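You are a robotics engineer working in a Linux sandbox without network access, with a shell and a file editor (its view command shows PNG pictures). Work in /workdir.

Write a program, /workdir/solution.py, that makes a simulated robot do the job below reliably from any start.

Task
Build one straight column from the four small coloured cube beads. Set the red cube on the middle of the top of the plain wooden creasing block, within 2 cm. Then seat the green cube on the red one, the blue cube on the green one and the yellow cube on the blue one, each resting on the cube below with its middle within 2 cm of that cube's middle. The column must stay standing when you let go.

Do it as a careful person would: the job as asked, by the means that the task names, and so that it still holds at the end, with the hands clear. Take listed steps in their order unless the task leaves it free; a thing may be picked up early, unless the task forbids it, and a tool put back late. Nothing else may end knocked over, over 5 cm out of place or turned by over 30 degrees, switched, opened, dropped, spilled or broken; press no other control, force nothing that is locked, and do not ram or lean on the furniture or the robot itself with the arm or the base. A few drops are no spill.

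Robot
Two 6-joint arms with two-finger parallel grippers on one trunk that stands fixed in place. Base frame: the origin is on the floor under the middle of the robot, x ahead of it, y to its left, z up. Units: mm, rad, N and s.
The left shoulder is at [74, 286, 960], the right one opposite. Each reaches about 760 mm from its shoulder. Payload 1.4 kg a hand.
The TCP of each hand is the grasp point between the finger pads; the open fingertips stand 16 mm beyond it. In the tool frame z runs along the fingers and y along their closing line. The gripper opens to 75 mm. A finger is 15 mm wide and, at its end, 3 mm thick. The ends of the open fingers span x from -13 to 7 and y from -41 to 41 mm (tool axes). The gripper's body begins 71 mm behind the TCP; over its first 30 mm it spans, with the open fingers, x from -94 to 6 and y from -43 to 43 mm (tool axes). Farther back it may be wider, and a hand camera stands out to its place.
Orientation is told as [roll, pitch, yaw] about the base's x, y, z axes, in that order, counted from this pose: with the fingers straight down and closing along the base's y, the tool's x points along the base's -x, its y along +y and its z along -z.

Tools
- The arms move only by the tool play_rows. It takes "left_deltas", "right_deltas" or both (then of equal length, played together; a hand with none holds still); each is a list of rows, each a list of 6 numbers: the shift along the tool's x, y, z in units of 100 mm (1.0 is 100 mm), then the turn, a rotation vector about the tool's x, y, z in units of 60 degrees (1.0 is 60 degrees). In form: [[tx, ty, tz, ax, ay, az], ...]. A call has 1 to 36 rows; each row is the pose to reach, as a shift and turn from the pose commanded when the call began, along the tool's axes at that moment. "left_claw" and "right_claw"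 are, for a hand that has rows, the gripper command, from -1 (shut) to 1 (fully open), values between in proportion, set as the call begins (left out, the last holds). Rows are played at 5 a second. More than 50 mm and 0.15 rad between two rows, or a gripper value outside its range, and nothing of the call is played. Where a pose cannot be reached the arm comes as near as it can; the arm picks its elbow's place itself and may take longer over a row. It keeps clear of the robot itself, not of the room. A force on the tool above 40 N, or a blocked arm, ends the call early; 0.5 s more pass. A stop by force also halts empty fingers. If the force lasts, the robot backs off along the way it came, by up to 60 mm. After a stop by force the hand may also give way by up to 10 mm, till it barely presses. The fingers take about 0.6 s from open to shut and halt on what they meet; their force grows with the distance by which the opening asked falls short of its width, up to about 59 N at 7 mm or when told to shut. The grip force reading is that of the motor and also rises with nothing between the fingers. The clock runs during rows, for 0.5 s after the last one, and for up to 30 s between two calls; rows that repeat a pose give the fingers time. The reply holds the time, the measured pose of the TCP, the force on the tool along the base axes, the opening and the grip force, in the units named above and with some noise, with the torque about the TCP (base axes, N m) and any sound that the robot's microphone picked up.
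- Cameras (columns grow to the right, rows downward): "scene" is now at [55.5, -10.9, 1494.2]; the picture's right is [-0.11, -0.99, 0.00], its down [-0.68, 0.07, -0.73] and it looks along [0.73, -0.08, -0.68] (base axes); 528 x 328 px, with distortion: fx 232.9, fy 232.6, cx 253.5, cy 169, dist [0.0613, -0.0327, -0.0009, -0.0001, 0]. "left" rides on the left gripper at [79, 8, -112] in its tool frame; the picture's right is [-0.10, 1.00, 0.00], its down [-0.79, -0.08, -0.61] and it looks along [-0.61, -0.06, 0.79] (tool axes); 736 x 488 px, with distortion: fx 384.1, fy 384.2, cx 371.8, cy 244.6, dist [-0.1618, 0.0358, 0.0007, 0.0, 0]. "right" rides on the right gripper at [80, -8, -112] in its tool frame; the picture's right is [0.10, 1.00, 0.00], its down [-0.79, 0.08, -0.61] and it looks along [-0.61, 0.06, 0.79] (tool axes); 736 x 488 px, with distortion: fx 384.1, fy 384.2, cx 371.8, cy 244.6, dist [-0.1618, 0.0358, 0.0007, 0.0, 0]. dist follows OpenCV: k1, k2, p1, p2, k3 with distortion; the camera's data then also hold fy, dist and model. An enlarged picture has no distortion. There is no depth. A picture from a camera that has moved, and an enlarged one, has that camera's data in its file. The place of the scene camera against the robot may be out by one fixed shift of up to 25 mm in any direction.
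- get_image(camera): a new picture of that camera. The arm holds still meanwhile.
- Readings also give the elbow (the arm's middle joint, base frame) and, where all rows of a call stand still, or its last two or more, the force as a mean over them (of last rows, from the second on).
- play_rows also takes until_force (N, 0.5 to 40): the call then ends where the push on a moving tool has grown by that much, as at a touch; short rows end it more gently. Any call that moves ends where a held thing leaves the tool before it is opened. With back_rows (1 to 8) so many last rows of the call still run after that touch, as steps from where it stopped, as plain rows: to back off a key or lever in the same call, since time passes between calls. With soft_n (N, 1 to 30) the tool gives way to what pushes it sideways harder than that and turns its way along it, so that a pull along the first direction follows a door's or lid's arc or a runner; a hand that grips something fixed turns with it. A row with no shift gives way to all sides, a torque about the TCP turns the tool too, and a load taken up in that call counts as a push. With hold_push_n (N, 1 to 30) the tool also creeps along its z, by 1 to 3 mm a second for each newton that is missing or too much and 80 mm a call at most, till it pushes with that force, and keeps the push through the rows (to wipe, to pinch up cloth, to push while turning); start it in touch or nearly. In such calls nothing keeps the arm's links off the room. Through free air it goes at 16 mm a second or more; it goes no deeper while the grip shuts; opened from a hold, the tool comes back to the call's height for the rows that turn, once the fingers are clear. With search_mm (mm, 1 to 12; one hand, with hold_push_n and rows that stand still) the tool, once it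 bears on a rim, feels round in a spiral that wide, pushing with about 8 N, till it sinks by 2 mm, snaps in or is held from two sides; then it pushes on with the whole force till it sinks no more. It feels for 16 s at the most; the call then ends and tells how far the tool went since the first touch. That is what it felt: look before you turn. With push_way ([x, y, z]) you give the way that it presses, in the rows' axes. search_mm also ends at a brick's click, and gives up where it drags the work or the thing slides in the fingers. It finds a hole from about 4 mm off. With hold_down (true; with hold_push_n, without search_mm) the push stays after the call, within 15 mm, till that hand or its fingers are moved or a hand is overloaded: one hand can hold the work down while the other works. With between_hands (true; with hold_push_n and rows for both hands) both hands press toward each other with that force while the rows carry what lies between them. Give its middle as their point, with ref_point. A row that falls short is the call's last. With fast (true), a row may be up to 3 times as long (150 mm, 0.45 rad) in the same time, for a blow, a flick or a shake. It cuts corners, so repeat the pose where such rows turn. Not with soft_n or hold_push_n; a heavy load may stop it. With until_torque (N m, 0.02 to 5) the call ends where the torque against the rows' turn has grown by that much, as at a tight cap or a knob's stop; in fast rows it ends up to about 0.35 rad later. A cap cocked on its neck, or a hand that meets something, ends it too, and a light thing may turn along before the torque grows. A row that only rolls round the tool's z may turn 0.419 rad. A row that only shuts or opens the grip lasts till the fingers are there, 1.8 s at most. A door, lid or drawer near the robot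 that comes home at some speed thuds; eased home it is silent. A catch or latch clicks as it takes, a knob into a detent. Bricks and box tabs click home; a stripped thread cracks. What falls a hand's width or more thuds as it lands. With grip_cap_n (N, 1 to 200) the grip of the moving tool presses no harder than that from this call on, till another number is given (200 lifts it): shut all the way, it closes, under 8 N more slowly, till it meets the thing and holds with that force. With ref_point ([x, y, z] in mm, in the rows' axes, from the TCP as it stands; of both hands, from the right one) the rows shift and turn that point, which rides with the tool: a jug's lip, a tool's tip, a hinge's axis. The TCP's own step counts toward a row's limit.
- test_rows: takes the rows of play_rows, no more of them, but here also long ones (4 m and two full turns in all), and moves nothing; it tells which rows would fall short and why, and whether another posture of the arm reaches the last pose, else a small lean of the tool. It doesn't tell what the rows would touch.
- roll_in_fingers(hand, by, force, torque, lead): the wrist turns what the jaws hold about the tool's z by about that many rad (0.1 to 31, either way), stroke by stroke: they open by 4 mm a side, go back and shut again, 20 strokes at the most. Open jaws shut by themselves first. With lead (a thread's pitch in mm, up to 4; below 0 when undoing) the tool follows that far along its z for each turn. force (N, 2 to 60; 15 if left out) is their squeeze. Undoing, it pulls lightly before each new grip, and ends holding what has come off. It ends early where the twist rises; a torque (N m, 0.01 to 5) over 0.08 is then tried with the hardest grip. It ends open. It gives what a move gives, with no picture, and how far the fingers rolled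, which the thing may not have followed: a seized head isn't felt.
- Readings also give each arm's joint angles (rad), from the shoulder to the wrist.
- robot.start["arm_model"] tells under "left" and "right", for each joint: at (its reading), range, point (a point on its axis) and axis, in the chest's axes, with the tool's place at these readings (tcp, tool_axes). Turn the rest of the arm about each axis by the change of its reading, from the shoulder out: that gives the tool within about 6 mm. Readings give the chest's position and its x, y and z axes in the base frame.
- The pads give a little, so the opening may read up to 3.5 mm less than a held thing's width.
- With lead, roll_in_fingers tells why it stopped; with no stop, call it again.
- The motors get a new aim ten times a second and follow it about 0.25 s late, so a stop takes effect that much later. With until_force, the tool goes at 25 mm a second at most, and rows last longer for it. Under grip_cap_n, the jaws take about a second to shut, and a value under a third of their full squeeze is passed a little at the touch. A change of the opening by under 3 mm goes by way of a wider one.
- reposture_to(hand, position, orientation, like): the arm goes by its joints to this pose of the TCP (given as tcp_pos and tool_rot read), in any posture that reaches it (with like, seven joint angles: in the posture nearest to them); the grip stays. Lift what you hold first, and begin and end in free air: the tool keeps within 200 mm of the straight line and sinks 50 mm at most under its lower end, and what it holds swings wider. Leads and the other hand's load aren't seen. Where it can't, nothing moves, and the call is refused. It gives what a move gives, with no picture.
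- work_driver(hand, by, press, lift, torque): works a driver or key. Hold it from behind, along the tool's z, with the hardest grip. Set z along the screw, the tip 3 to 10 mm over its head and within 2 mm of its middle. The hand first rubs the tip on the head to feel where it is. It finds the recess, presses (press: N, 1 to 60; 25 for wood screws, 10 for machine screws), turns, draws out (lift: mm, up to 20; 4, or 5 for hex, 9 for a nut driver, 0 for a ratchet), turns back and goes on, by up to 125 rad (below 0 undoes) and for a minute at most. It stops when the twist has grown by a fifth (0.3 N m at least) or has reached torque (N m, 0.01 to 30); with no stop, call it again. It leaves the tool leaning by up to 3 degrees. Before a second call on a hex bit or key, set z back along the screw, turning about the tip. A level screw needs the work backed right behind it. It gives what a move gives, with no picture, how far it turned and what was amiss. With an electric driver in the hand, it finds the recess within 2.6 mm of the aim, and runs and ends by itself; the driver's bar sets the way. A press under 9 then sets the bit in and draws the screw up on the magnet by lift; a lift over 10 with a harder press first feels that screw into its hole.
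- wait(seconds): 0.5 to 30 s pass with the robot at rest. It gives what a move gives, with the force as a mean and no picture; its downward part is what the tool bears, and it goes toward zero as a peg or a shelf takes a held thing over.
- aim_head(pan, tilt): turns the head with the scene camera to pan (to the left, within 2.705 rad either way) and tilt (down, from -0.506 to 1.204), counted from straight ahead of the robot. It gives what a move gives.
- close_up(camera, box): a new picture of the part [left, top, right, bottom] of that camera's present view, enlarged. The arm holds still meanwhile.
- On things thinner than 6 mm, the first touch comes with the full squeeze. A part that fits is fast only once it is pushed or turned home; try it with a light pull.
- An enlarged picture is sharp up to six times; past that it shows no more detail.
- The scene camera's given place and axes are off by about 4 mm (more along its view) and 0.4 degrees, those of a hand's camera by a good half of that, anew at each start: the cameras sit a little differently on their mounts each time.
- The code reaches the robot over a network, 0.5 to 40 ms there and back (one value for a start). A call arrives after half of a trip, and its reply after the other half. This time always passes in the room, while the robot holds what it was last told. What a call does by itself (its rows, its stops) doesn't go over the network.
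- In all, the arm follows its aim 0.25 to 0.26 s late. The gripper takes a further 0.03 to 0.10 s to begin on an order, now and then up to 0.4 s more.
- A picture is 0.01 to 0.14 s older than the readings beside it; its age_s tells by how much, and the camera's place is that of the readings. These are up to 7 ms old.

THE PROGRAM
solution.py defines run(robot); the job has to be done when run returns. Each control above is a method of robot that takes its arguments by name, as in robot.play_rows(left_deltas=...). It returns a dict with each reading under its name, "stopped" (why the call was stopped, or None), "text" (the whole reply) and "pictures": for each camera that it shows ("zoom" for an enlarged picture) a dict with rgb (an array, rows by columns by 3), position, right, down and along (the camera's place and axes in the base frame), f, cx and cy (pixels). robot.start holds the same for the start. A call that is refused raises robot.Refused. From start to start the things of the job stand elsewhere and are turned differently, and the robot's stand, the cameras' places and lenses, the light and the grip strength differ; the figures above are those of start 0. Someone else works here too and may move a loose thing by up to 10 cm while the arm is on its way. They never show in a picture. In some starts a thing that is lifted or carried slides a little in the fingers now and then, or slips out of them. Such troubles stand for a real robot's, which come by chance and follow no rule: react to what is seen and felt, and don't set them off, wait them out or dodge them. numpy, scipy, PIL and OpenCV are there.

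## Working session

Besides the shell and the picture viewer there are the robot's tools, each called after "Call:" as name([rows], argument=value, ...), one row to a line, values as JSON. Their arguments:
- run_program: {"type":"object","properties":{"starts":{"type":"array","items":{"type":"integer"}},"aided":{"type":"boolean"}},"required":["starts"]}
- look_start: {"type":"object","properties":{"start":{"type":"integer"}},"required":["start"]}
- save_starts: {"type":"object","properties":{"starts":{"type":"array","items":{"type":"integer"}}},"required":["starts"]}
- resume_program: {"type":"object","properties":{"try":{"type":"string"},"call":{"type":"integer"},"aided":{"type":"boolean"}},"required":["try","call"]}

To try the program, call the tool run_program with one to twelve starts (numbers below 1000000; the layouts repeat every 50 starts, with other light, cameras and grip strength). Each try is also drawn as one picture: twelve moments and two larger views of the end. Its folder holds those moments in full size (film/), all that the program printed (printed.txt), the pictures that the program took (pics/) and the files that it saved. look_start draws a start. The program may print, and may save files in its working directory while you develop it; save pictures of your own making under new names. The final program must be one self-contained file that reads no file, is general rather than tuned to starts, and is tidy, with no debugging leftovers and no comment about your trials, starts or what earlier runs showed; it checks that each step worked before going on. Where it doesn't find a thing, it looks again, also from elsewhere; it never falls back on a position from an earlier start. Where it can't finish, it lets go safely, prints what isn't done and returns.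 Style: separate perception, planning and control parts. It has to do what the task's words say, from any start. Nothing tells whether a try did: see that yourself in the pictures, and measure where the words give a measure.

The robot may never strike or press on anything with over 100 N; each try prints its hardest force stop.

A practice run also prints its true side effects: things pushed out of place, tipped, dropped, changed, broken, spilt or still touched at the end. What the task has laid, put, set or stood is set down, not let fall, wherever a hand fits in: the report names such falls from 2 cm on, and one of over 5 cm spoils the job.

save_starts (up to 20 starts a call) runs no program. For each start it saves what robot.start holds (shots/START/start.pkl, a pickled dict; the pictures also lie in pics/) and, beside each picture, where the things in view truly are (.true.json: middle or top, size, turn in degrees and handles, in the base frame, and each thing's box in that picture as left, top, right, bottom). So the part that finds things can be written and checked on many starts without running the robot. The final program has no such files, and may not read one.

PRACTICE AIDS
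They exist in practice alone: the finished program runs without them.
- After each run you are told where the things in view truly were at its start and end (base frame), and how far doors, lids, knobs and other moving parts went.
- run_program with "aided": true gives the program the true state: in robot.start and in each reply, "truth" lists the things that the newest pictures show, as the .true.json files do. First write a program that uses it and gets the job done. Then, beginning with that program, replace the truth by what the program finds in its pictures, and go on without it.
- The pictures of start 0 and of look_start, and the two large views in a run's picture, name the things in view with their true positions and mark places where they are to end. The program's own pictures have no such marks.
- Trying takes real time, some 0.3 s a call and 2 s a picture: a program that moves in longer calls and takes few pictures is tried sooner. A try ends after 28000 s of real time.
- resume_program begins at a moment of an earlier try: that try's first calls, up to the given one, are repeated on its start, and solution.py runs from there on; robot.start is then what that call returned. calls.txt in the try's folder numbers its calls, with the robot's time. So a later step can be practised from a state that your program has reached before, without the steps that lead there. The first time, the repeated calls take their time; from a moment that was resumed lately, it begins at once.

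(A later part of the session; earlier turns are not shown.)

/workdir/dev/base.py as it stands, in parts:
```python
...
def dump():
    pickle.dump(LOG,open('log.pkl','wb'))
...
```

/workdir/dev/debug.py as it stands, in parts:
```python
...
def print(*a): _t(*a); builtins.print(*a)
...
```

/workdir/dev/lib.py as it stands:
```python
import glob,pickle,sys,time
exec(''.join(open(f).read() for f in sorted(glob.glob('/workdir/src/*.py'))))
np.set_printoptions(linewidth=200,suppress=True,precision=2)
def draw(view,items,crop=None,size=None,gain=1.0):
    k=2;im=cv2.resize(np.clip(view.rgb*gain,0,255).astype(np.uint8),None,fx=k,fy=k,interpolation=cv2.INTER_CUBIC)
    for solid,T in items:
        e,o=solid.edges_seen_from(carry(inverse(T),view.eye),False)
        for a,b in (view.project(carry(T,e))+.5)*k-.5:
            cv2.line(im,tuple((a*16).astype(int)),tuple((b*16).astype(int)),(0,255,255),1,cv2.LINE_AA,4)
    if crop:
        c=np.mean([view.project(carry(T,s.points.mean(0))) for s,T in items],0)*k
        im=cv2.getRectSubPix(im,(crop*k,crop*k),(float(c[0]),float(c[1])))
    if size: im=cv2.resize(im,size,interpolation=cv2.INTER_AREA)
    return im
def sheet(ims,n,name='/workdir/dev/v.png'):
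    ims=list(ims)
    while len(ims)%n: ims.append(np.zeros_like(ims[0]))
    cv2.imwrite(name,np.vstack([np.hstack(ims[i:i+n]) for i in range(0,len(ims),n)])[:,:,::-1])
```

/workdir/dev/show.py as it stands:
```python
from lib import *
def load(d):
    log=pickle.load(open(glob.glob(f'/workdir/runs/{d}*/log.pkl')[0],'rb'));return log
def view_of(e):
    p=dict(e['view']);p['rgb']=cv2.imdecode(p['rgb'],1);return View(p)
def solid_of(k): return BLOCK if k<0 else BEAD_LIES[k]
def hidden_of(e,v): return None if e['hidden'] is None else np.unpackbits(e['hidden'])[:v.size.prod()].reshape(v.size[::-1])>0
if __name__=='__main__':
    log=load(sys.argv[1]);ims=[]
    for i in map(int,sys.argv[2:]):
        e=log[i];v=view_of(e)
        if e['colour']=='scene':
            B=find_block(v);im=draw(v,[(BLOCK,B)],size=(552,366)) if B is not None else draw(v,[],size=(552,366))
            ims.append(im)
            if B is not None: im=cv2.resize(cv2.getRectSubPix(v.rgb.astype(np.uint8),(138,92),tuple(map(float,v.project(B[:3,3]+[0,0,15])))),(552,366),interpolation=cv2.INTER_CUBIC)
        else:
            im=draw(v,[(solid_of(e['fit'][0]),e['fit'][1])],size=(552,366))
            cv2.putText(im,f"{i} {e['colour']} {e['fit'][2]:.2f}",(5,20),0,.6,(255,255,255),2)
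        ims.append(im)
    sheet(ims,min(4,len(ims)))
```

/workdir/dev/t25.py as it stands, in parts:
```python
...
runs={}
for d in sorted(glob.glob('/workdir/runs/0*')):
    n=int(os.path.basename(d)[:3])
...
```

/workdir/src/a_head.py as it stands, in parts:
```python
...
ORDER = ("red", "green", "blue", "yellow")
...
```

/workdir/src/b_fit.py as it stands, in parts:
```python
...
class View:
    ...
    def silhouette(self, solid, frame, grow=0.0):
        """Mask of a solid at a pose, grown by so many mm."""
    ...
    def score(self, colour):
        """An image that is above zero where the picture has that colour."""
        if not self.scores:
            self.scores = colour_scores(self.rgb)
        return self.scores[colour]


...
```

Call:
run_program(starts=[100,114,122,133,104,121])

```text
start 100: the program ran to its end; ended at 313 s after 263 calls; force stops 0; side effects: none; picture: runs/030_start100/film.png
truly, at the start (base frame, mm): bead middle [416.0, -156.0, 746.0], turned -24.0 degrees; creasing block middle [464.0, -261.0, 752.0], turned 138.0 degrees; bead middle [673.0, -86.0, 746.0], turned -69.0 degrees; bead middle [550.0, -220.0, 746.0], turned 102.0 degrees; bead middle [715.0, -163.0, 746.0], turned -126.0 degrees; rubber stamp middle [570.0, 1.0, 777.0], turned -82.0 degrees
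truly, at the end (base frame, mm): bead middle [463.0, -264.0, 770.0], turned -35.0 degrees; creasing block middle [464.0, -261.0, 752.0], turned 138.0 degrees; bead middle [463.0, -263.0, 782.0], turned -117.0 degrees; bead middle [463.0, -264.0, 794.0], turned 70.0 degrees; bead middle [463.0, -265.0, 806.0], turned -102.0 degrees; folded note middle [471.0, 530.0, 744.0]; pencil middle [729.0, 389.0, 827.0], turned -89.0 degrees; colored pencil middle [729.0, 373.0, 827.0], turned -91.0 degrees; colored pencil middle [729.0, 381.0, 826.0], turned -90.0 degrees; pencil pot middle [711.0, 381.0, 788.0], turned -90.0 degrees
truly, parts that move: top desk pedestal drawer slides from 0 (shut) to 325 (open) mm: 0 at the start, 0 to 0 on the way, 0 at the end; ink pad lid turns from 0 (shut) to 178 (open) degrees: 178 at the start, 178 to 178 on the way, 178 at the end; middle desk pedestal drawer slides from 0 (shut) to 325 (open) mm: 0 at the start, 0 to 0 on the way, 0 at the end
The column of four beads stands on the block.

start 114: the program ran to its end; ended at 317 s after 265 calls; force stops 0; side effects: none; picture: runs/030_start114/film.png
truly, at the start (base frame, mm): bead middle [480.0, 114.0, 746.0], turned -78.0 degrees; creasing block middle [537.0, -221.0, 752.0], turned -169.0 degrees; bead middle [691.0, -61.0, 746.0], turned -25.0 degrees; bead middle [416.0, -203.0, 746.0], turned 60.0 degrees; bead middle [535.0, -43.0, 746.0], turned -118.0 degrees; folded note middle [471.0, 530.0, 744.0]; rubber stamp middle [570.0, 18.0, 777.0], turned -82.0 degrees
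truly, at the end (base frame, mm): bead middle [537.0, -224.0, 770.0], turned -80.0 degrees; creasing block middle [537.0, -221.0, 752.0], turned -169.0 degrees; bead middle [536.0, -223.0, 782.0], turned -79.0 degrees; bead middle [536.0, -224.0, 794.0], turned 10.0 degrees; bead middle [536.0, -224.0, 806.0], turned -170.0 degrees; folded note middle [471.0, 530.0, 744.0]; pencil middle [729.0, 389.0, 827.0], turned -89.0 degrees; colored pencil middle [729.0, 373.0, 827.0], turned -91.0 degrees; colored pencil middle [729.0, 381.0, 826.0], turned -90.0 degrees; pencil pot middle [711.0, 381.0, 788.0], turned -90.0 degrees
truly, parts that move: ink pad lid turns from 0 (shut) to 178 (open) degrees: 178 at the start, 178 to 178 on the way, 178 at the end; top desk pedestal drawer slides from 0 (shut) to 325 (open) mm: 0 at the start, 0 to 0 on the way, 0 at the end
The column of four beads stands on the block.

start 122: the program ran to its end; ended at 565 s after 461 calls; force stops 0; side effects: none; picture: runs/030_start122/film.png
truly, at the start (base frame, mm): bead middle [484.0, 154.0, 746.0], turned -156.0 degrees; creasing block middle [516.0, -68.0, 752.0], turned 111.0 degrees; bead middle [691.0, -27.0, 746.0], turned 179.0 degrees; bead middle [461.0, -208.0, 746.0], turned 168.0 degrees; bead middle [707.0, -67.0, 746.0], turned 167.0 degrees; folded note middle [471.0, 580.0, 744.0]
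truly, at the end (base frame, mm): bead middle [514.0, -69.0, 770.0], turned -159.0 degrees; creasing block middle [516.0, -68.0, 752.0], turned 111.0 degrees; bead middle [515.0, -69.0, 782.0], turned 22.0 degrees; bead middle [516.0, -68.0, 794.0], turned -159.0 degrees; bead middle [516.0, -69.0, 806.0], turned 111.0 degrees; folded note middle [471.0, 580.0, 744.0]; colored pencil middle [729.0, 423.0, 827.0], turned -91.0 degrees; colored pencil middle [729.0, 431.0, 826.0], turned -90.0 degrees; pencil middle [729.0, 439.0, 827.0], turned -89.0 degrees; pencil pot middle [711.0, 431.0, 788.0], turned -90.0 degrees
truly, parts that move: ink pad lid turns from 0 (shut) to 178 (open) degrees: 178 at the start, 178 to 178 on the way, 178 at the end; top desk pedestal drawer slides from 0 (shut) to 325 (open) mm: 0 at the start, 0 to 0 on the way, 0 at the end; middle desk pedestal drawer slides from 0 (shut) to 325 (open) mm: 0 at the start, 0 to 0 on the way, 0 at the end
Setback: nothing green of the right shape is where it was seen.
Setback: nothing green of the right shape is where it was seen.
Setback: nothing green of the right shape is where it was seen.
Setback: no way to hold the green bead is in reach.
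Setback: the green bead is held by its edges only.
Setback: the right arm was stopped: stopped in row 11 (right hand): the held thing left the tool; the commanded pose is now the measured one.
Setback: the yellow bead is held by its edges only.
The column of four beads stands on the block.

start 133: the program ran to its end; ended at 321 s after 283 calls; force stops 0; side effects: none; picture: runs/030_start133/film.png
truly, at the start (base frame, mm): bead middle [406.0, -194.0, 746.0], turned 19.0 degrees; creasing block middle [395.0, -59.0, 752.0], turned 111.0 degrees; bead middle [595.0, -40.0, 746.0], turned -179.0 degrees; bead middle [378.0, -143.0, 746.0], turned -33.0 degrees; bead middle [561.0, -359.0, 746.0], turned 141.0 degrees; rubber stamp middle [470.0, -33.0, 777.0], turned -82.0 degrees; ink pad middle [604.0, 40.0, 746.0], turned -90.0 degrees; sticker tin lid middle [695.0, -322.0, 868.0], turned -80.0 degrees; black pen middle [618.0, 204.0, 745.0], turned -158.0 degrees; top desk pedestal drawer middle [428.0, -50.0, 522.0], slid to 0.0 (shut 0.0, open 325.0); paste tub middle [670.0, -80.0, 755.0], turned -90.0 degrees; pen cap middle [596.0, 259.0, 745.0], turned -158.0 degrees; ink pad lid middle [679.0, 40.0, 743.0], turned to 178.0 degrees (shut 0.0, open 178.0); sticker tin middle [695.0, -322.0, 800.0], turned -80.0 degrees
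truly, at the end (base frame, mm): bead middle [392.0, -59.0, 770.0], turned 21.0 degrees; creasing block middle [395.0, -59.0, 752.0], turned 111.0 degrees; bead middle [392.0, -59.0, 782.0], turned -159.0 degrees; bead middle [394.0, -59.0, 794.0], turned -69.0 degrees; bead middle [393.0, -59.0, 806.0], turned -159.0 degrees; folded note middle [371.0, 530.0, 744.0]; pencil middle [629.0, 390.0, 827.0], turned -89.0 degrees; colored pencil middle [629.0, 373.0, 827.0], turned -91.0 degrees; colored pencil middle [629.0, 381.0, 826.0], turned -90.0 degrees; pencil pot middle [611.0, 381.0, 788.0], turned -90.0 degrees; eraser middle [613.0, 337.0, 749.0], turned -34.0 degrees; tape spool middle [633.0, 289.0, 784.0], turned -20.0 degrees; tape roll middle [629.0, 290.0, 783.0], turned -20.0 degrees; sticker tin lid middle [695.0, -322.0, 868.0], turned -80.0 degrees; pen cap middle [596.0, 259.0, 745.0], turned -158.0 degrees; tape dispenser middle [632.0, 289.0, 768.0], turned -20.0 degrees
truly, parts that move: top desk pedestal drawer slides from 0 (shut) to 325 (open) mm: 0 at the start, 0 to 0 on the way, 0 at the end; ink pad lid turns from 0 (shut) to 178 (open) degrees: 178 at the start, 178 to 178 on the way, 178 at the end
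The column of four beads stands on the block.

start 104: the program ran to its end; ended at 319 s after 279 calls; force stops 0; side effects: none; picture: runs/030_start104/film.png
truly, at the start (base frame, mm): bead middle [433.0, 134.0, 746.0], turned 88.0 degrees; creasing block middle [450.0, 201.0, 752.0], turned -114.0 degrees; bead middle [463.0, 98.0, 746.0], turned 64.0 degrees; bead middle [413.0, -47.0, 746.0], turned -106.0 degrees; bead middle [524.0, -6.0, 746.0], turned 114.0 degrees; rubber stamp middle [520.0, 290.0, 777.0], turned -82.0 degrees; pen cap middle [646.0, 309.0, 745.0], turned -158.0 degrees; black pen middle [668.0, 254.0, 745.0], turned -158.0 degrees; tape spool middle [683.0, 339.0, 784.0], turned -20.0 degrees; ink pad middle [654.0, 90.0, 746.0], turned -90.0 degrees; tape dispenser middle [682.0, 338.0, 768.0], turned -20.0 degrees; colored pencil middle [679.0, 423.0, 827.0], turned -91.0 degrees; eraser middle [663.0, 387.0, 749.0], turned -34.0 degrees; colored pencil middle [679.0, 431.0, 826.0], turned -90.0 degrees; pencil pot middle [661.0, 431.0, 788.0], turned -90.0 degrees; pencil middle [679.0, 439.0, 827.0], turned -89.0 degrees
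truly, at the end (base frame, mm): bead middle [453.0, 200.0, 770.0], turned 59.0 degrees; creasing block middle [450.0, 201.0, 752.0], turned -114.0 degrees; bead middle [453.0, 199.0, 782.0], turned 59.0 degrees; bead middle [453.0, 200.0, 794.0], turned -121.0 degrees; bead middle [454.0, 199.0, 806.0], turned 149.0 degrees; rubber stamp middle [520.0, 290.0, 777.0], turned -82.0 degrees; folded note middle [421.0, 580.0, 744.0]; colored pencil middle [679.0, 423.0, 827.0], turned -91.0 degrees; colored pencil middle [679.0, 431.0, 826.0], turned -90.0 degrees; pencil middle [679.0, 439.0, 827.0], turned -89.0 degrees; pencil pot middle [661.0, 431.0, 788.0], turned -90.0 degrees; pen cap middle [646.0, 309.0, 745.0], turned -158.0 degrees; eraser middle [663.0, 387.0, 749.0], turned -34.0 degrees; tape spool middle [683.0, 339.0, 784.0], turned -20.0 degrees; tape roll middle [679.0, 340.0, 783.0], turned -20.0 degrees; tape dispenser middle [682.0, 338.0, 768.0], turned -20.0 degrees
truly, parts that move: ink pad lid turns from 0 (shut) to 178 (open) degrees: 178 at the start, 178 to 178 on the way, 178 at the end; top desk pedestal drawer slides from 0 (shut) to 325 (open) mm: 0 at the start, 0 to 0 on the way, 0 at the end; middle desk pedestal drawer slides from 0 (shut) to 325 (open) mm: 0 at the start, 0 to 0 on the way, 0 at the end
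The column of four beads stands on the block.

start 121: the program ran to its end; ended at 328 s after 293 calls; force stops 0; side effects: none; picture: runs/030_start121/film.png
truly, at the start (base frame, mm): bead middle [342.0, 91.0, 746.0], turned 37.0 degrees; creasing block middle [418.0, -141.0, 752.0], turned -128.0 degrees; bead middle [509.0, 57.0, 746.0], turned -11.0 degrees; bead middle [511.0, -171.0, 746.0], turned -30.0 degrees; bead middle [608.0, -192.0, 746.0], turned 73.0 degrees; rubber stamp middle [552.0, 70.0, 777.0], turned -82.0 degrees; sticker tin lid middle [745.0, -322.0, 868.0], turned -80.0 degrees; paste tub middle [720.0, -80.0, 755.0], turned -90.0 degrees; ink pad middle [654.0, 40.0, 746.0], turned -90.0 degrees; glue stick cap middle [765.0, -240.0, 822.0], turned -80.0 degrees; paste tub lid middle [742.0, -165.0, 743.0], turned -90.0 degrees; sticker tin middle [745.0, -322.0, 800.0], turned -80.0 degrees; glue stick middle [765.0, -240.0, 785.0], turned -80.0 degrees; top desk pedestal drawer middle [478.0, -50.0, 522.0], slid to 0.0 (shut 0.0, open 325.0)
truly, at the end (base frame, mm): bead middle [423.0, -143.0, 770.0], turned 44.0 degrees; creasing block middle [418.0, -141.0, 752.0], turned -128.0 degrees; bead middle [423.0, -143.0, 782.0], turned -46.0 degrees; bead middle [424.0, -143.0, 794.0], turned -55.0 degrees; bead middle [424.0, -144.0, 806.0], turned 125.0 degrees; folded note middle [421.0, 530.0, 744.0]; pencil middle [679.0, 389.0, 827.0], turned -89.0 degrees; colored pencil middle [679.0, 373.0, 827.0], turned -91.0 degrees; colored pencil middle [679.0, 381.0, 826.0], turned -90.0 degrees; pencil pot middle [661.0, 381.0, 788.0], turned -90.0 degrees; eraser middle [663.0, 337.0, 749.0],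 turned -34.0 degrees; tape spool middle [683.0, 289.0, 784.0], turned -20.0 degrees; tape roll middle [679.0, 290.0, 783.0], turned -20.0 degrees; pen cap middle [646.0, 259.0, 745.0], turned -158.0 degrees; sticker tin lid middle [745.0, -322.0, 868.0], turned -80.0 degrees; tape dispenser middle [682.0, 288.0, 768.0], turned -20.0 degrees
truly, parts that move: top desk pedestal drawer slides from 0 (shut) to 325 (open) mm: 0 at the start, 0 to 0 on the way, 0 at the end; ink pad lid turns from 0 (shut) to 178 (open) degrees: 178 at the start, 178 to 178 on the way, 178 at the end
The column of four beads stands on the block.
```

```bash
cd /workdir && python3 dev/sum.py 030 | cut -c1-300; grep -n -E "^plan|fit#|Setback|SURVEY|VETO" runs/030_start122/trace.txt | sed -n '/green/,$p' | sed -n 22,50p | cut -c1-170
```

```text
== 030_start100
   red r c1.0 r395 l24 sw-44 sk-0 off[0, 18, 4] | pick 5 [-0.7 1. 0.5] g11.5 | seat 6 [0.2 0. 0.5]->[0.2 0.1 0.5] 
   green r c1.2 r655 l49 sw3 sk-0 off[-7, 14, 15] | pick 5 [-0.9 -1. -1.2] g11.2 | seat 6 [-0.8 0.9 0.1]->[-0.3 1. 0.2] 
   blue r c0.7 r504 l24 sw6 sk-0 off[-3, 13, 4] | pick 5 [-0.3 -0. 0.7] g11.3 | seat 8 [ 0.2 -0.6 0.5]->[-0.4 -1.2 0.2] 
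   yellow r c4.7 r672 l53 sw-31 sk15 off[-9, 15, 14] | pick 4 [-1.3 -0.2 0.4] g11.5 | seat 8 [-0.8 0.1 0. ]->[-0.3 -0.3 0.2] 
== 030_start104
   red r c2.0 r569 l43 sw39 sk-0 off[-2, -14, -9] | pick 11 [-0.4 -0.4 -0.9] g11.3 | seat 5 [-0.4 0.3 0.3]->[-0.9 -0.1 0.4] 
   green l c0.5 r459 l25 sw3 sk-0 off[0, -23, 9] | pick 5 [ 0.6 -0. 0.3] g11.8 | seat 14 [-1. 0.1 0.6]->[-1. -0.5 1.2] 
   blue l c0.8 r507 l24 sw31 sk-0 off[-8, -28, 10] | pick 4 [-0.1 -0.5 1.1] g11.2 | seat 5 [-0. 0.7 0.3]->[ 0.1 0.5 -0.3] 
   yellow l c0.9 r565 l31 sw-31 sk-0 off[-4, -21, 16] | pick 5 [-1.1 0.8 -1.7] g11.7 | seat 5 [-0.8 -0.7 0.2]->[-0.2 -0.9 0.9] 
== 030_start114
   red r c1.3 r590 l39 sw-33 sk-0 off[2, 3, -1] | pick 5 [ 0.3 -0.7 1.1] g11.7 | seat 4 [-1.2 0.8 0.5]->[-1.7 0.7 0.5] 
   green r c10.0 r675 l53 sw30 sk-15 off[4, 5, -2] | pick 12 [-0.7 1.9 0.4] g11.3 | seat 5 [-1.3 0.8 0.1]->[-1.4 0.6 0.1] 
   blue r c1.0 r368 l21 sw44 sk0 off[6, 4, -2] | pick 5 [-0.1 -0.3 1.1] g11.6 | seat 5 [-0.6 -0.4 0.7]->[-0.1 -0.8 0.2] 
   yellow r c1.1 r540 l31 sw33 sk0 off[4, 4, -1] | pick 10 [-1.2 0.6 -0.3] g11.6 | seat 6 [ 0.2 -0.3 -0.1]->[ 0.7 0.1 -0. ] 
== 030_start121
   red r c0.6 r498 l24 sw-20 sk0 off[6, 13, 4] | pick 5 [0.8 0.6 0.9] g11.5 | seat 7 [ 0.7 -0.2 1.4]->[1.2 0.2 1.9] 
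   green l c4.6 r513 l55 sw22 sk7 off[4, -11, 8] | pick 12 [0.3 1. 0.6] g11.7 | seat 14 [ 0.3 -0.7 0. ]->[ 0.7 -0.4 0.2] 
   blue r c1.0 r478 l22 sw43 sk-0 off[12, 2, 1] | pick 6 [0.1 0. 0.8] g11.5 | seat 5 [ 0.2 -0.8 0.7]->[ 0. -0.5 0.5] 
   yellow r c0.9 r567 l29 sw-30 sk-0 off[12, 2, 6] | pick 4 [-1. 0.7 0.2] g11.8 | seat 6 [-0.8 0.3 0.6]->[-0. -0.3 -0. ] 
== 030_start122
   red r c1.3 r632 l47 sw-24 sk-0 off[-6, 22, 11] | pick 11 [-0.8 0.3 0.8] g11.3 | seat 5 [ 0. -0.1 0.4]->[1.3 0.4 0.5] 
   !Setback: nothing green of the right shape is where it was seen. 
   !Setback: nothing green of the right shape is where it was seen. 
   !Setback: nothing green of the right shape is where it was seen. 
   !Setback: no way to hold the green bead is in reach. 
   green r c16.0 r697 l53 sw18 sk-45 off[40, 57, 2] | pick 6 [-0.1 0.9 -2.2] g16.2 | !Setback: the green bead is held by its edges only. | !STOPPED call 163 stopped in row 11 (right hand): the held thing left the tool; the commanded pose is now the m | !SOUND call 163 ['heard: thud'] | SHORT | !Setb
   green r c6.4 r655 l47 sw29 sk15 off[-3, 19, 6] | pick 8 [-0.8 -0.5 0.6] g11.3 | seat 6 [-0.4 0.3 0.2]->[-0.1 0.4 0.3] #53g.68
   blue r c0.7 r415 l22 sw-24 sk-0 off[-5, 10, 2] | pick 5 [-0.6 -0.8 1.2] g10.9 | seat 9 [ 0.5 -0.8 0.3]->[2.1 1.1 0. ] 
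   yellow r c13.3 r696 l54 sw10 sk45 off[-2, 16, 8] | pick 12 [-0.1 -0.6 0.8] g16.3 | !Setback: the yellow bead is held by its edges only. 
   yellow r c0.6 r514 l21 sw14 sk-0 off[-3, 20, 4] | pick 5 [-2.2 0.9 -1. ] g11.2 | seat 13 [0.5 0. 1. ]->[-0.1 -1. 0.7] 
== 030_start133
   red r c0.7 r369 l28 sw3 sk-0 off[-9, -5, 4] | pick 13 [-0.1 0.2 1.2] g11.1 | seat 5 [-0.3 0.7 0.7]->[-0.2 0.9 0.8] 
   green r c10.5 r602 l48 sw-3 sk22 off[-15, 0, 11] | pick 16 [2. 1. 1.5] g11.5 | seat 6 [-0.6 0.1 0.2]->[-1.7 -0.6 0.7] 
   blue r c0.8 r364 l22 sw31 sk-0 off[-8, -2, 2] | pick 5 [-0.5 0.4 1.1] g11.8 | seat 5 [ 0. -0.1 0.8]->[0.7 0. 0.8] 
   yellow r c0.9 r508 l29 sw-32 sk-0 off[-13, -8, 7] | pick 5 [-0.6 2. -1. ] g11.4 | seat 5 [-0.4 0.4 0.6]->[-1.9 -1.1 0.9] 
59:    fit#19 red k0 sup 0.97 at [522.1 -65.5 813.8] d [ 0.2  0.1 -0.1] tilt [1.2 2.1] drot [ 0.   0.  -0.1] f2146
60:    fit#20 wood k-1 sup 0.83 at [518.9 -64.5 771.1] d [-2.4  4.2 -1.1] tilt [1.2 1.9] drot [ 0.1 -0.1  0.3] f1001
63:    fit#21 red k0 sup 0.95 at [519.4 -64.  792.9] d [ 0. -0. -0.] tilt [1.3 2.2] drot [-0.1 -0.  -0.3] f2146
64:    fit#22 wood k-1 sup 0.80 at [517.8 -64.1 771.3] d [-1.2  0.5  0.1] tilt [0.9 1.8] drot [ 0.2 -0.3  0.1] f1020
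67:    fit#23 red k0 sup 0.91 at [518.7 -64.  783.9] d [-0.  0.  0.] tilt [1.2 1.9] drot [0. 0. 0.] f2146
68:    fit#24 wood k-1 sup 0.78 at [518.  -64.5 771.6] d [ 0.3 -0.5  0.3] tilt [0.9 1.8] drot [-0.  -0.  -0.2] f1019
71:    fit#25 red k0 sup 0.91 at [518.8 -63.8 781.7] d [ 0. -0. -0.] tilt [1.1 1.8] drot [-0.  -0.  -0.2] f2146
72:    fit#26 wood k-1 sup 0.78 at [517.7 -64.5 771.8] d [-0.3  0.   0.3] tilt [0.8 1.7] drot [ 0.  -0.1  0. ] f1022
75:    fit#27 red k0 sup 0.93 at [517.6 -64.4 778.1] d [-0.1 -0.   0. ] tilt [1.1 1.8] drot [0.  0.  0.2] f2146
76:    fit#28 wood k-1 sup 0.78 at [517.4 -64.5 771.6] d [-0.3 -0.1 -0.2] tilt [0.7 1.7] drot [ 0.1 -0.1  0.1] f1030
81:    fit#29 red k0 sup 0.91 at [519.5 -64.9 778.6] d [ 2.  -0.5  0.5] tilt [-1.9  0.8] drot [ 0.9 -3.   0.5] f2225
82:    fit#30 wood k-1 sup 0.93 at [518.4 -65.3 772.1] d [ 1.  -0.8  0.5] tilt [-2.4  0.8] drot [ 0.9 -3.1 -0.1] f1033
87:SURVEY#31 block [526.  -81.9] 112 column 1 [array([526.6, -82.4])] loose {'green': [700.0, -40.0, 746.0], 'blue': [471.0, -222.0, 746.0], 'yellow': [716.0, -80.0, 746.
88:plan green fetch right cost 13.2 radial 691 lean 53 swing -12 skew 15 ()
91:    fit#32 green k0 sup 0.90 at [694.8 -22.3 756.1] d [-5.6 18.1  1.8] tilt [-2.   0.6] drot [-0.6 -2.   1.9] f688
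92:    fit#33 green k0 sup 0.95 at [694.8 -22.3 756.2] d [-0.1  0.   0.1] tilt [-2.   0.6] drot [-0.  0.  0.] f1982
93:Setback: nothing green of the right shape is where it was seen.
97:SURVEY#34 block [526.  -81.9] 112 column 1 [array([526.7, -82.4])] loose {'green': [700.0, -40.0, 746.0], 'blue': [471.0, -222.0, 746.0], 'yellow': [716.0, -80.0, 746.
98:plan green fetch right cost 14.0 radial 691 lean 53 swing -12 skew 15 ()
101:    fit#35 green k0 sup 0.91 at [694.5 -22.4 756.4] d [-5.9 17.9  2.1] tilt [-1.8  0.6] drot [-0.6 -1.8  1.9] f580
102:    fit#36 green k0 sup 0.95 at [694.9 -22.2 756.4] d [0.3 0.2 0. ] tilt [-2.1  0.6] drot [ 0.  -0.2  0. ] f1951
103:Setback: nothing green of the right shape is where it was seen.
107:SURVEY#37 block [526.  -81.9] 112 column 1 [array([526.6, -82.4])] loose {'green': [700.0, -40.0, 746.0], 'blue': [471.0, -222.0, 746.0], 'yellow': [716.0, -80.0, 746
108:plan green fetch right cost 14.8 radial 691 lean 53 swing -12 skew 15 ()
111:    fit#38 green k0 sup 0.93 at [694.9 -22.1 755.9] d [-5.5 18.3  1.7] tilt [-1.9  0.5] drot [-0.6 -1.9  1.4] f491
112:    fit#39 green k0 sup 0.95 at [694.6 -22.2 756.2] d [-0.3 -0.1  0.3] tilt [-2.1  0.6] drot [-0.1 -0.2  0.6] f1972
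113:Setback: nothing green of the right shape is where it was seen.
117:SURVEY#40 block [525.9 -81.9] 112 column 1 [array([526.7, -82.4])] loose {'blue': [471.0, -222.0, 746.0], 'yellow': [716.0, -80.0, 746.0], 'green': [770.0, -88.0, 746
118:Setback: no way to hold the green bead is in reach.
```

```bash
cd /workdir/dev && cat > t28.py <<'EOF'
from show import *
import os
from multiprocessing import Pool
def job(d):
    log=pickle.load(open(d+'/log.pkl','rb'));out=[]
    for j,q in enumerate(log):
        if q['colour'] in('scene','wood') or q['fit'][2]<0.8: continue
        first=q['spread'][0]==6
        if not first and j%3: continue
        v=view_of(q);h=hidden_of(q,v);s=solid_of(q['fit'][0]);P=q['fit'][1]
        shown=v.silhouette(s,P)&~h
        out.append((os.path.basename(d),j,q['colour'],first,[(v.score(c)[shown]>-0.03).mean() for c in ORDER],(v.rgb[shown].max(axis=1)<45).mean(),np.median(v.rgb[shown],axis=0)))
    return out
if __name__=='__main__':
    ds=[d for d in sorted(glob.glob('/workdir/runs/0*')) if os.path.exists(d+'/log.pkl') and int(os.path.basename(d)[:3]) in (14,17,18,26,29,30)]
    with Pool(2) as p: R=sum(p.map(job,ds),[])
    pickle.dump(R,open('/tmp/fills.pkl','wb'))
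    for first in (True,False):
      for k,col in enumerate(ORDER):
        r=[x for x in R if x[2]==col and x[3]==first];F=np.array([x[4] for x in r])
        print(first,col,len(r),'own',np.percentile(F[:,k],[0,2,10,50]),'others max',F.max(axis=0),'dark',np.percentile([x[5] for x in r],[50,90,100]),'beaten',(F.argmax(axis=1)!=k).sum())
    for x in R:
        if x[3] and x[4][ORDER.index(x[2])]<0.7: print(x[0],x[1],x[2],np.round(x[4],2),round(x[5],2),x[6])
EOF
python3 t28.py; rm -f v.png; python3 show.py 030_start122 32 33 40 41 42 43
```

```text
True red 76 own [0.89 0.93 0.94 0.99] others max [1. 0. 0. 0.] dark [0.03 0.06 0.2 ] beaten 0
True green 75 own [0.59 0.59 0.83 0.95] others max [0.   0.98 0.   0.56] dark [0.29 0.51 0.63] beaten 0
True blue 82 own [0.93 0.95 0.96 0.98] others max [0.36 0.01 1.   0.  ] dark [0.31 0.37 0.52] beaten 0
True yellow 52 own [0.61 0.65 0.74 0.96] others max [0.   0.   0.   0.99] dark [0.02 0.04 0.05] beaten 0
False red 321 own [0.68 0.73 0.86 0.97] others max [1. 0. 0. 0.] dark [0.05 0.36 0.7 ] beaten 0
False green 324 own [0.5  0.62 0.81 0.96] others max [0.   0.99 0.   0.68] dark [0.47 0.87 0.98] beaten 1
False blue 313 own [0.7  0.78 0.87 0.97] others max [0.52 0.02 1.   0.02] dark [0.36 0.6  0.99] beaten 0
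False yellow 209 own [0.3  0.35 0.63 0.88] others max [0.02 0.   0.   0.99] dark [0.04 0.29 0.38] beaten 0
029_start76 50 yellow [0.   0.   0.   0.67] 0.04 [95. 69.  4.]
029_start76 96 yellow [0.   0.   0.   0.68] 0.05 [90. 65.  3.]
029_start76 105 yellow [0.   0.   0.   0.64] 0.05 [90. 65.  3.]
029_start76 152 yellow [0.   0.   0.   0.61] 0.05 [83. 58.  3.]
030_start122 33 green [0.   0.59 0.   0.56] 0.48 [34. 54. 15.]
030_start122 36 green [0.   0.59 0.   0.56] 0.47 [35. 55. 16.]
030_start122 39 green [0.   0.59 0.   0.56] 0.47 [37. 58. 17.]
```

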